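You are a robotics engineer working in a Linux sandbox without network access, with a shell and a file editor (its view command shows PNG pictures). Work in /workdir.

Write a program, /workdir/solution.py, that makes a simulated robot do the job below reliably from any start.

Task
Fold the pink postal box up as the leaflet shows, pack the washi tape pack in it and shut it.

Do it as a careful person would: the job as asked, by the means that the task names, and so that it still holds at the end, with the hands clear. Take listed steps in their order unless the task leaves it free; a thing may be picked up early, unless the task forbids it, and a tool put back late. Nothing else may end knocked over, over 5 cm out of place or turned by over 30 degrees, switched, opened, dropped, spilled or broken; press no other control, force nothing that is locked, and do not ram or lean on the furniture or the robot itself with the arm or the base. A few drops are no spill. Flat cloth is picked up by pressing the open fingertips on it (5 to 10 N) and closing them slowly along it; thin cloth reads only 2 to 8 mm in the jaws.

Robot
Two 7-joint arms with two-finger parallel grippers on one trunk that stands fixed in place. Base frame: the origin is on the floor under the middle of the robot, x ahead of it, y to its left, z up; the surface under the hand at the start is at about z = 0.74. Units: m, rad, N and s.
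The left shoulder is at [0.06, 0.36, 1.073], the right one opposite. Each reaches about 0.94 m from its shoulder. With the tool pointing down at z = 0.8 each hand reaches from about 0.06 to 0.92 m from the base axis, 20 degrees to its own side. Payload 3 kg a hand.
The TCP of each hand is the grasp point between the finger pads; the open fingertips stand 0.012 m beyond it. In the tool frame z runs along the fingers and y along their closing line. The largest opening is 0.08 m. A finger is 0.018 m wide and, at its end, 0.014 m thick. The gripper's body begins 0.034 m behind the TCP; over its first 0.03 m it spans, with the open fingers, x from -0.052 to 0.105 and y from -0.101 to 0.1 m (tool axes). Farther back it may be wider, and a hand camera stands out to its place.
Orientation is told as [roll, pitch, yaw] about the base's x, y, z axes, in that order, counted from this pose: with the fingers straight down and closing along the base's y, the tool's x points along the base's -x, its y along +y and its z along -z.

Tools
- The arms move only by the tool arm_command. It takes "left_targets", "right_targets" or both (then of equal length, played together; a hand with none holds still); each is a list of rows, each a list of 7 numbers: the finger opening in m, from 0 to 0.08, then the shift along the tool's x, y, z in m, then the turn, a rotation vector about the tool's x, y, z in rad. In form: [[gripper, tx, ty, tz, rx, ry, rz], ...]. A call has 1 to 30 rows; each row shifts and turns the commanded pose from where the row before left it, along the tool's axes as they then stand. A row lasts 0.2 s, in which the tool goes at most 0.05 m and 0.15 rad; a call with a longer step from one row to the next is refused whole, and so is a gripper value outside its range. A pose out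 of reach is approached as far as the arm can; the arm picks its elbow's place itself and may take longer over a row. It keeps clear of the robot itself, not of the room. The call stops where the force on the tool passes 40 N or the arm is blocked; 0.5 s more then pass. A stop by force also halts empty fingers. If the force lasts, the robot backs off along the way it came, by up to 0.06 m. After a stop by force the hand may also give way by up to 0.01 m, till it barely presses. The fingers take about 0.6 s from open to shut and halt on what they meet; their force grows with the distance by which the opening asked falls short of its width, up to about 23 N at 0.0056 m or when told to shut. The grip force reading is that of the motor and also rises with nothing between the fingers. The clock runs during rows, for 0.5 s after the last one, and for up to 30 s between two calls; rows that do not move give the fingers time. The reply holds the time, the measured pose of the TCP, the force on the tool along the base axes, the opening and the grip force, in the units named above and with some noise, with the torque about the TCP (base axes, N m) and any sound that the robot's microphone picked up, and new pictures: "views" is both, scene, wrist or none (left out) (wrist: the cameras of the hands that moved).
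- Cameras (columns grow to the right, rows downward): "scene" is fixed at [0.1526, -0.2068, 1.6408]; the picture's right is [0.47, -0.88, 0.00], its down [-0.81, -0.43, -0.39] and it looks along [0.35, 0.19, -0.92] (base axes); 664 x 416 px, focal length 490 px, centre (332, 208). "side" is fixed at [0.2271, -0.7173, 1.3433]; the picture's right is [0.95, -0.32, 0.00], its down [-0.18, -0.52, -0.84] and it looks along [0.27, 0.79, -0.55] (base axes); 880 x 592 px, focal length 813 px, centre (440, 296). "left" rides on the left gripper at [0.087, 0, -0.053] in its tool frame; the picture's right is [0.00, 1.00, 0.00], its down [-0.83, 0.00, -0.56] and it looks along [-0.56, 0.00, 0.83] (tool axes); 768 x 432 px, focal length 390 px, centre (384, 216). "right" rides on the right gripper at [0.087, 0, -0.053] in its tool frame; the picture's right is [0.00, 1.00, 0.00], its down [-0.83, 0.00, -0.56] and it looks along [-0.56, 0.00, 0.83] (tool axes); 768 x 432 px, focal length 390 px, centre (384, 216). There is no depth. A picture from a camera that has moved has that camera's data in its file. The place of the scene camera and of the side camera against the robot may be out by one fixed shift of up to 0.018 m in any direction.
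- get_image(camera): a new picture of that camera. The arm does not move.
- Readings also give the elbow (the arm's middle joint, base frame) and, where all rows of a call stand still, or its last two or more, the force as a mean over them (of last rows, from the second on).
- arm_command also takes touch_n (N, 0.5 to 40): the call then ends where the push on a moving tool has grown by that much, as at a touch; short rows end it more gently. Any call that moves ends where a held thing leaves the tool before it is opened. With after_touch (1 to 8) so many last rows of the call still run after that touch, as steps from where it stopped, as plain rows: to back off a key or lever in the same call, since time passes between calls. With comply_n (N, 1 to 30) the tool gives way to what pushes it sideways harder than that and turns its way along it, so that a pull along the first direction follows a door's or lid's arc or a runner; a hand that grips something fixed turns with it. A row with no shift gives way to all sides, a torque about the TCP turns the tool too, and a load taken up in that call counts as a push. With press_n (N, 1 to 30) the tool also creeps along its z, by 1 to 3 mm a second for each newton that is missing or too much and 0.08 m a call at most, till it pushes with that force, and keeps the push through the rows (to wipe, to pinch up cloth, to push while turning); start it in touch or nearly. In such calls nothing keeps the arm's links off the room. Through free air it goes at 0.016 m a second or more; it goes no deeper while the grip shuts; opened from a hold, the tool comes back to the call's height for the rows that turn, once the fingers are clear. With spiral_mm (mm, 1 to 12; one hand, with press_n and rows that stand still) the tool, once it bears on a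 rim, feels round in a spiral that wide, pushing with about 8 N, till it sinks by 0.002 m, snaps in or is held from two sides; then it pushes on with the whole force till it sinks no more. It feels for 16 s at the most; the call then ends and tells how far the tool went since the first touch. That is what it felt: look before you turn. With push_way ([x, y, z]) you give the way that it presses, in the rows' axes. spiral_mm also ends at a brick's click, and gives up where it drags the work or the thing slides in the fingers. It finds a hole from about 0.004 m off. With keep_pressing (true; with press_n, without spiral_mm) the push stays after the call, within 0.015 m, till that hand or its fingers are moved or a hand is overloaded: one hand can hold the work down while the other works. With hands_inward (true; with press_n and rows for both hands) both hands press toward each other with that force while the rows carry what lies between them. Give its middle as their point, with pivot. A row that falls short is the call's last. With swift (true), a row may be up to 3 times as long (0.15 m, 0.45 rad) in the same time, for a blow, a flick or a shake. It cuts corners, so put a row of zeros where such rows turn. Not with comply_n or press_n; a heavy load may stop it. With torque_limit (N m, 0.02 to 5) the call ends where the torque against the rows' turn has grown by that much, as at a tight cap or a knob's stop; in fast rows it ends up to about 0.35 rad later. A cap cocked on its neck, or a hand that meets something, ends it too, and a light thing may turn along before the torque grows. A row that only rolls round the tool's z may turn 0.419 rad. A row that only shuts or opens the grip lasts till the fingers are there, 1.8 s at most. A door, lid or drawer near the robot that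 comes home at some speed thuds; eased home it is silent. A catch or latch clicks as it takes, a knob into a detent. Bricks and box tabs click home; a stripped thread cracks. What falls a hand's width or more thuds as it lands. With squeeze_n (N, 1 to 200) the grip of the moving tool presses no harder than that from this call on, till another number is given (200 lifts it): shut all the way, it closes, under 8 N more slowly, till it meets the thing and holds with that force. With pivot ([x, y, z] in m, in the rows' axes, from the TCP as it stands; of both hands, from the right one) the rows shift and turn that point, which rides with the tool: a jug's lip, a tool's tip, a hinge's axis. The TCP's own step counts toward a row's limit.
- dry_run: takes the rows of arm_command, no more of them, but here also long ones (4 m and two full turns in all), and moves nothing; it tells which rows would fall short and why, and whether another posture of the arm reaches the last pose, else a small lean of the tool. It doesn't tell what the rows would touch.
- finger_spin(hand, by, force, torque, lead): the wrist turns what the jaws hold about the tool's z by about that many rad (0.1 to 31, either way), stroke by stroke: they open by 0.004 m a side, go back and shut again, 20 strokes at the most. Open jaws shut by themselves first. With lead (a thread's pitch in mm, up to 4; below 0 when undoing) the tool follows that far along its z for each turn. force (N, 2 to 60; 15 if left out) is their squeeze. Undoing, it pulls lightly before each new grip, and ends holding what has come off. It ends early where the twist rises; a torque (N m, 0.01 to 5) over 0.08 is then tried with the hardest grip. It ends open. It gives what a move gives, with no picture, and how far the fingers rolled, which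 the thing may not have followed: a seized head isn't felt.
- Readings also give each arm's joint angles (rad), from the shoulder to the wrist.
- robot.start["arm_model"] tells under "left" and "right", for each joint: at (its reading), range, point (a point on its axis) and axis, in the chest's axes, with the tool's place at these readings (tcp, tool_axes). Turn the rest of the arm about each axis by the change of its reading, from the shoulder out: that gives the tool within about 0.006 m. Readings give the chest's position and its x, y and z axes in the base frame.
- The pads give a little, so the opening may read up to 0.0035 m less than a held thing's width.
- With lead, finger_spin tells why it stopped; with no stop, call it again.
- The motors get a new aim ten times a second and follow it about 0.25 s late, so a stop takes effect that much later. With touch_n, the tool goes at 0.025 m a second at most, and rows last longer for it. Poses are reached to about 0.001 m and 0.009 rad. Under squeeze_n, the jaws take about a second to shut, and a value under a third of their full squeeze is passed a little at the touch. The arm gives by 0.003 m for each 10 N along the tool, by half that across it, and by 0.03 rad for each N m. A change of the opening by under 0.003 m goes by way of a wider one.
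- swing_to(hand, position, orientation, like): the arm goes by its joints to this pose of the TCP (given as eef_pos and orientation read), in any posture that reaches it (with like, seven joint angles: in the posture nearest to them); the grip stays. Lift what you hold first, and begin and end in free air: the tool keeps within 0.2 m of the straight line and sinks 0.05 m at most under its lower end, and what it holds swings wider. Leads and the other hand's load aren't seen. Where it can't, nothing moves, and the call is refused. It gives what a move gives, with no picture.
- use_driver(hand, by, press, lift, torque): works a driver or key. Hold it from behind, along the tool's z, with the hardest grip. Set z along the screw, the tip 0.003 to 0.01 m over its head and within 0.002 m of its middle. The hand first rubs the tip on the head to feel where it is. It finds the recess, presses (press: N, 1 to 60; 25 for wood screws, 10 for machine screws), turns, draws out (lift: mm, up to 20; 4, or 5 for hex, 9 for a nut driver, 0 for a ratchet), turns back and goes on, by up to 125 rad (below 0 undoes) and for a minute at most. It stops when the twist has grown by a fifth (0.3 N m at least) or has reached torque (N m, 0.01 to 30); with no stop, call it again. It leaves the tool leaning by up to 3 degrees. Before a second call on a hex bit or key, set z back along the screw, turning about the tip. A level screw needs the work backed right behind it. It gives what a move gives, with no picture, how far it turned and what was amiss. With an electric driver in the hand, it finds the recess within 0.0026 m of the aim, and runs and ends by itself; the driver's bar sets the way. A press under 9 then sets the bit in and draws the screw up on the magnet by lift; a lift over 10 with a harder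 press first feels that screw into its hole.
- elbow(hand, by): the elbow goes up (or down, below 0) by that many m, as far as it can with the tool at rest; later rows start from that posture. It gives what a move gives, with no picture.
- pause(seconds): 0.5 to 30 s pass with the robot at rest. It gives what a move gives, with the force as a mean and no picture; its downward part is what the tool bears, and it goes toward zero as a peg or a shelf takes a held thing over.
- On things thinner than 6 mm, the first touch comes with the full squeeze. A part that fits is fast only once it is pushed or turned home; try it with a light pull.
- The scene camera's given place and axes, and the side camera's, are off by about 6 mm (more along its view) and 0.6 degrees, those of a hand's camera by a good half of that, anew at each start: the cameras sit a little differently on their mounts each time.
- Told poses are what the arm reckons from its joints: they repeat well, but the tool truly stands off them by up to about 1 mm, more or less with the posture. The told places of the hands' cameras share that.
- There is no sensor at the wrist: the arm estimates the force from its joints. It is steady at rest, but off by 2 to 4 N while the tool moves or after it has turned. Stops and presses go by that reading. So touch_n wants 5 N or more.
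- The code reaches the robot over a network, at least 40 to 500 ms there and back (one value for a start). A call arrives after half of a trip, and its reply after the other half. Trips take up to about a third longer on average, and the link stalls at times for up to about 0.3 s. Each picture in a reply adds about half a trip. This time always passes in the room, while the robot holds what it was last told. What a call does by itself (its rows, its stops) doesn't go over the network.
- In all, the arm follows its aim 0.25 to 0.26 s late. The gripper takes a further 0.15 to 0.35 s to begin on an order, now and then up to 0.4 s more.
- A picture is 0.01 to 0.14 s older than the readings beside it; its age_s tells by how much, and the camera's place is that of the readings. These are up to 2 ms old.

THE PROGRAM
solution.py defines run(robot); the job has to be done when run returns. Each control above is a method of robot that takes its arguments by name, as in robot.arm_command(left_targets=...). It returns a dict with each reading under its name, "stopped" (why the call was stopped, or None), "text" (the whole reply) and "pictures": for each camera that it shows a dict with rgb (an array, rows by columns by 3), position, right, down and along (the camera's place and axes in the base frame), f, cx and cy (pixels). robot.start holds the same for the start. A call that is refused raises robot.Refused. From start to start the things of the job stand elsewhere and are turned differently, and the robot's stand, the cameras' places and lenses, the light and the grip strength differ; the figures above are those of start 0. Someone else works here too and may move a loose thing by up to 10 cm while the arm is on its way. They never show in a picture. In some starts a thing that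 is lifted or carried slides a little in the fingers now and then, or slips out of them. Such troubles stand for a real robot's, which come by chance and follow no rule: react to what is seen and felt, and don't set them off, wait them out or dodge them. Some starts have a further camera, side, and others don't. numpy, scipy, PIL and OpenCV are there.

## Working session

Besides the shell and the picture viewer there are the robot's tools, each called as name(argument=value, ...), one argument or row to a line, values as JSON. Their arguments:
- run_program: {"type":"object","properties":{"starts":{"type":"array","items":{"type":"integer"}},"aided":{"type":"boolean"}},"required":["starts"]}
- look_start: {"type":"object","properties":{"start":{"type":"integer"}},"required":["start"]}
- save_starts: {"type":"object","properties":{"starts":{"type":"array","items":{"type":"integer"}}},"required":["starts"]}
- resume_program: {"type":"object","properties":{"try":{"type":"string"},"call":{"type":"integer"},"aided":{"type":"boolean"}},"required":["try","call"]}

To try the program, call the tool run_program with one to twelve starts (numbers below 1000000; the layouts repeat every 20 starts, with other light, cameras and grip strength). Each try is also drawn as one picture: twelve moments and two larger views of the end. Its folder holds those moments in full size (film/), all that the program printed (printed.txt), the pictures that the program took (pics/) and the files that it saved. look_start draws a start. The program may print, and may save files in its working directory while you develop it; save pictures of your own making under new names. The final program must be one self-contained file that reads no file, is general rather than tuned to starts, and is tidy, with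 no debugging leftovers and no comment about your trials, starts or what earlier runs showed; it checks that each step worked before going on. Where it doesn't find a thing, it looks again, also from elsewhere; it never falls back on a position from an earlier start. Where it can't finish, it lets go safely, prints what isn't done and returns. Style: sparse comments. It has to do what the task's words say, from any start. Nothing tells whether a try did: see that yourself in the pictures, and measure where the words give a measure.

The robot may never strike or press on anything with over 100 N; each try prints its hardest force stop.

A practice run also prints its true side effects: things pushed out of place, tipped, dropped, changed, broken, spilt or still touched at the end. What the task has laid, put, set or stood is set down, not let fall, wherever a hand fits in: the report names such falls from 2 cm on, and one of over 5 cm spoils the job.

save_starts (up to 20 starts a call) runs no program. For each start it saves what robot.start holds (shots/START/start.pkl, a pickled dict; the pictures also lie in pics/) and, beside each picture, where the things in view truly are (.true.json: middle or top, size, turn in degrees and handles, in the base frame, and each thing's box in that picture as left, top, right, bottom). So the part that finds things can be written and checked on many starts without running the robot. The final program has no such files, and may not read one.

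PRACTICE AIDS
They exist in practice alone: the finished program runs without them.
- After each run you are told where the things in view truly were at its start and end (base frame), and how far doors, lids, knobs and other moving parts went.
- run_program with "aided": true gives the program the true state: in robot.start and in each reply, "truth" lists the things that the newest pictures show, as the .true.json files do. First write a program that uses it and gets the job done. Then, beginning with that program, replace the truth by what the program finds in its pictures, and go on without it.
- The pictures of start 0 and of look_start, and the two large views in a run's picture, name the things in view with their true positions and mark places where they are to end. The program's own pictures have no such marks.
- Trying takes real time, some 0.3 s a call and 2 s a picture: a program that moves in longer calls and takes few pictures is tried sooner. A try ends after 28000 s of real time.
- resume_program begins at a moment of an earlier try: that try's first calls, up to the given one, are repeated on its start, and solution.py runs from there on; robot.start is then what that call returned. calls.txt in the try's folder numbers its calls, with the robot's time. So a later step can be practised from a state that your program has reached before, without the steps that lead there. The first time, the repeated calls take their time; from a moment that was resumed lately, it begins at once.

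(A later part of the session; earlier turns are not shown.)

```bash
cd /workdir; cat runs/044*/log.txt | grep -v ^swing | cut -c1-130 | head -70; cat runs/033*/log.txt | grep -v ^swing | cut -c1-150 | head -16
```

```text
[9:198] grab r[55 -53 28] e[-0.1 0.3 0.2] F[1 2 -1] g1.9 |box[0 0 1] 0/0 F=90 B=84 lfe=-5 lbe=-11 rfe=90 rbe=89 rO=89 rT=88 rI=91 
[13:207] lbe l[-112 26 15] e[-0.3 0 -0.5] F[-0 1 -1] g0.0 |box[0 -1 1] -0/0 B=89 lbe=73
[14:209] lbe l[-66 26 16] e[0.3 -0.1 -0.8] F[-0 -2 -2] g0.0 |box[1 -1 1] -0/0 lbe=152
[17:215] off l[-149 41 77] e[-0.3 0.2 -0.4] F[-1 -1 -2] g0.0 |box[0 -1 1] -0/0 lbe=87
[19:219] lfe l[-112 -26 15] e[-0.4 -0.5 -0.2] F[-1 -2 -2] g0.0 |box[0 0 1] -0/0 lfe=74
[20:221] lfe l[-66 -26 17] e[-0.2 -0 -0.3] F[-1 0 -1] g0.0 |box[0 -1 1] -0/0 lfe=152
[23:226] off l[-148 -37 78] e[0.2 0.1 -0.3] F[1 0 -1] g0.0 |box[0 -1 1] -0/0 lfe=87
[24:228] rolled r[60 -54 46] e[0.1 -0 0 ] F[1 2 -3] g1.9 l[-225 -16 63] e[0.5 -0.4 0.3] F[3 1 -1] g0.0 |box[2 -1 27] -0/8
[26:232] down r[55 -53 29] e[0.2 0.4 0.5] F[3 1 -3] g1.9 l[-176 -16 19] e[-0.7 -0.5 -0.1] F[-2 -0 -3] g0.0 |box[0 -1 1] -0/0 lO=22
[27:234] half l[-121 -16 58] e[-0.4 -0.7 -0.1] F[-1 -2 -1] g0.0 |box[0 -1 1] -0/0 lfe=89 lO=72 lT=5 lI=4
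[28:235] raised l[-103 -16 77] e[-0.2 -1 -0 ] F[-0 -1 -1] g0.0 |box[0 -1 1] -0/0 lbe=89 lO=87 lT=4
[29:237] bent l[-66 -15 66] e[-0.1 0.4 -0.2] F[-2 -0 0] g0.0 |box[0 0 1] -0/0 lO=90 lT=52 lI=12
[30:239] opened l[-89 -15 58] e[-0.6 -0.4 -0.1] F[1 -2 1] g54.1 |box[0 0 1] -0/0 lO=81 lT=70
[31:242] straddle l[-80 -15 12] e[0 -0.3 0.3] F[2 -1 1] g35.7 |box[0 -1 1] -0/0 lO=89 lT=96 lI=53
[32:244] STOP closing l[-89 -16 13] e[0 0 0] F[3 1 -2] g6.5 |box[-1 -1 1] -0/0 lT=74 lI=106 !!stopped in row 7 (left hand): the he
[33:246] closing l[-89 -15 12] e[0.1 0.1 0 ] F[2 0 -2] g7.5 |box[0 -1 1] -0/0 lT=80 lI=100
[35:249] press l[-87 -14 4] e[0 0 0] F[-5 -7 30] g8.7 |box[0 -1 1] -0/0 lO=90 lT=92 lI=88 !!heard: click, click
[37:251] off l[-90 -15 77] e[-0 -0 -0] F[2 -1 -4] g19.6 |box[0 0 1] -0/0
[46:270] pack l[-178 169 10] e[0.1 0.2 -0.3] F[-0 -1 -1] g43.2 |box[0 -1 1] -0/0 lid=-69
[50:275] set l[0 -1 12] e[0 0.4 0.1] F[-1 -2 0] g43.2 |box[0 1 1] -0/1 lid=-74
[52:278] packed l[-0 -1 122] e[-0.1 0.1 -0.3] F[1 -2 -3] g50.2 |box[0 1 1] -0/0 lid=-70
[57:287] grab r[55 -53 28] e[-0.5 0.1 -0.7] F[0 1 -1] g1.9 |box[-1 0 1] -0/0
[61:296] at wing l[-104 118 56] e[-0.4 -0.2 0 ] F[0 -0 -1] g28.2 |box[0 0 1] 0/0 lid=-77
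[62:298] STOP hooked l[-94 113 83] e[0 0 0] F[-1 0 -0] g4.6 |box[0 0 1] 0/0 lid=-79 lw=66 !!stopped in row 8 (left hand): the held
[63:299] hooked l[-94 113 83] e[-0.2 0.2 0.2] F[-1 1 -1] g4.4 |box[0 0 1] 0/0
[64:301] poke l[-65 120 72] e[-0.8 -0.5 0.3] F[-1 -1 -1] g17.9 |box[1 1 1] -1/0 lid=-90 lw=104
[65:303] over l[-44 118 37] e[-0.1 0 0 ] F[-3 -1 1] g17.7 |box[1 0 1] -1/0 lid=-107 lw=165
[68:311] back l[-80 105 97] e[0.2 0.2 -0.4] F[3 -3 -0] g17.5 |box[0 0 1] 0/0 lid=-70 lw=97
[69:312] off l[-80 105 158] e[-0.1 0 -0.1] F[0 -0 -2] g17.5 |box[0 0 1] 0/0
[77:327] grab l[-56 -54 29] e[-0.4 -0 0.4] F[-1 -2 -1] g1.9 |box[0 -1 1] 0/0
[81:338] at wing r[104 118 56] e[0 0.1 0 ] F[0 -1 -1] g28.9 |box[1 -1 1] 0/0 lid=-76 rw=-5
[82:340] STOP hooked r[95 113 82] e[0 0 0] F[1 1 0] g5.6 |box[1 -1 1] 0/0 rw=65 !!stopped in row 8 (right hand): the held thing le
[83:342] hooked r[93 113 83] e[-1.1 0.1 0.1] F[-3 -1 -0] g1.9 |box[3 -2 1] -1/0 B=85 lid=-74 rw=76
[84:343] poke r[64 121 72] e[0.2 -0.1 -0.3] F[1 -1 0] g18.0 |box[-1 0 1] 1/0 lid=-84 rw=111
[85:345] over r[44 118 37] e[0.6 0.1 -0.4] F[0 1 2] g17.9 |box[-0 -0 1] 0/0 lid=-104 rw=168
[88:353] back r[80 105 98] e[0.2 0.4 -0.1] F[-0 1 0] g17.9 |box[1 -1 1] -1/0 lid=-70 rw=99
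[89:354] off r[81 105 158] e[0.3 0.2 -0.1] F[1 0 -0] g17.9 |box[1 -1 1] -1/0
[97:371] grab l[-89 -29 28] e[-0.3 0.6 -0.3] F[1 -0 0] g6.5 |box[-1 -1 1] 0/0
[101:380] at tuck r[20 186 70] e[0.3 -0 0 ] F[-0 2 -2] g28.7 |box[-0 -2 1] 0/0 lid=-73
[102:383] STOP hooked r[20 161 112] e[0 0 0] F[1 4 1] g6.1 |box[-0 -2 1] 0/0 lid=-66 tk=62 !!stopped in row 8 (right hand): the he
[103:383] hooked r[20 160 112] e[0.1 -0.4 0.2] F[1 5 1] g6.1 |box[-0 -2 1] 0/0 tk=64
[104:385] poke r[20 123 100] e[0.2 -0.4 -0.3] F[-0 5 1] g18.5 |box[-0 -3 1] -1/0 tk=122
[105:387] up r[20 54 148] e[-0.4 -0.4 -0.2] F[1 3 -1] g18.2 |box[-0 -2 1] -1/0 lid=-20 tk=110
[108:390] left l[-240 -29 87] e[-0.8 0.3 -0.3] F[2 -1 -2] g24.5 |box[-0 -2 1] -1/0
[109:392] upright r[20 -12 134] e[-0 -1.3 0 ] F[-0 1 0] g18.0 |box[2 -2 1] -1/0 lid=18
[111:399] off r[20 44 212] e[-0.2 -0.6 -0.5] F[0 2 -1] g18.0 |box[1 -1 1] 0/0 lid=-4 tk=63
[113:402] lid up |box[1 -1 1] 0/0
refused it found no way there; nothing moved
[115:408] STOP l[-39 88 220] e[0 0 0] F[-24 -3 -0] g60.4 |box[0 0 1] 0/0 !!left hand out of reach, approached as far as the arm ca
[6:59] grab l[17 -54 28] e[-0.3 -0.1 -0.2] F[-0 0 -0] g1.9 |box[0 -1 1] 0/0 F=90 lfe=-5 rfe=-5
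[7:62] raised r[113 156 79] e[0.4 -0 0.2] F[2 -2 -2] g70.0 l[18 -49 138] e[0.4 -0.5 0.4] F[-0 -3 -1] g1.9 |box[1 -4 92] 0/22 F=78
[8:64] under r[80 155 32] e[-0.8 -0.5 -0.5] F[1 -1 -0] g70.0 |box[1 -4 92] 0/22
[9:67] lifted r[100 132 131] e[-0.6 -0.1 -0 ] F[2 -0 -2] g70.0 l[18 -53 48] e[0.4 0.2 -0.1] F[-0 -3 -1] g1.9 |box[1 -3 40] 0/21 F=111 B=2 rw=2
[11:70] pinch r[102 148 103] e[-0.1 -0.5 -0.2] F[-0 -1 -3] g1.5 |box[1 -3 39] 0/19 F=109 lid=5 rw=0
[12:73] crack l[19 -56 32] e[0.9 -3 -1.5] F[-4 -7 -2] g1.9 r[103 101 117] e[1.1 2.2 1.7] F[3 7 0] g1.7 |box[2 -5 17] 0/12 F=104 B=22 lid=42
[13:75] mid l[18 -61 27] e[0.4 -1.5 -0.5] F[-1 -6 -1] g1.9 r[102 76 100] e[0.1 1.5 1.6] F[2 4 1] g1.7 |box[1 -2 1] 0/0 F=79 B=102 lid=-46
[14:77] over l[19 -60 27] e[0.7 -0.4 -0.1] F[2 -4 -2] g1.9 r[102 59 69] e[0.4 3.5 5.6] F[2 6 9] g1.7 |box[1 -1 1] 0/0 B=147 lbe=-6 rbe=-7 lid=-105
[16:107] pause r[102 56 65] e[0 0.4 1.8] F[2 1 4] g1.7 |box[1 0 1] 0/0 B=153 lbe=-29 rbe=-29 lid=-110
[17:110] return l[18 -57 29] e[0.3 -0.1 0.7] F[0 -3 -2] g1.9 r[102 106 86] e[-0.2 -0.6 -0.1] F[2 -0 -3] g1.5 |box[1 0 2] 0/0 F=82 B=89 rbe=-14 lid=-54
[19:113] open r[102 106 86] e[-0.2 -0.6 -0.3] F[1 -0 -2] g50.3 |box[1 0 1] 0/0 F=90 B=84 lid=-57
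[23:118] end |box[1 0 1] 0/0 lbe=-14
[24:119] let go l[19 -53 28] e[0.6 0.1 0.2] F[-0 -1 -2] g39.8 |box[1 0 1] 0/0 F=86
[28:124] grab l[-54 -53 28] e[0.3 0.1 0.2] F[1 1 -2] g1.9 |box[0 -1 1] 0/0 F=90 B=82
[32:134] STOP rbe r[129 80 29] e[0 0 0] F[-0 -1 -1] g0.0 |box[0 0 1] 0/0 B=75 rbe=-10 lid=-59 !!stopped in row 4 (right hand): the force on the tool p
```

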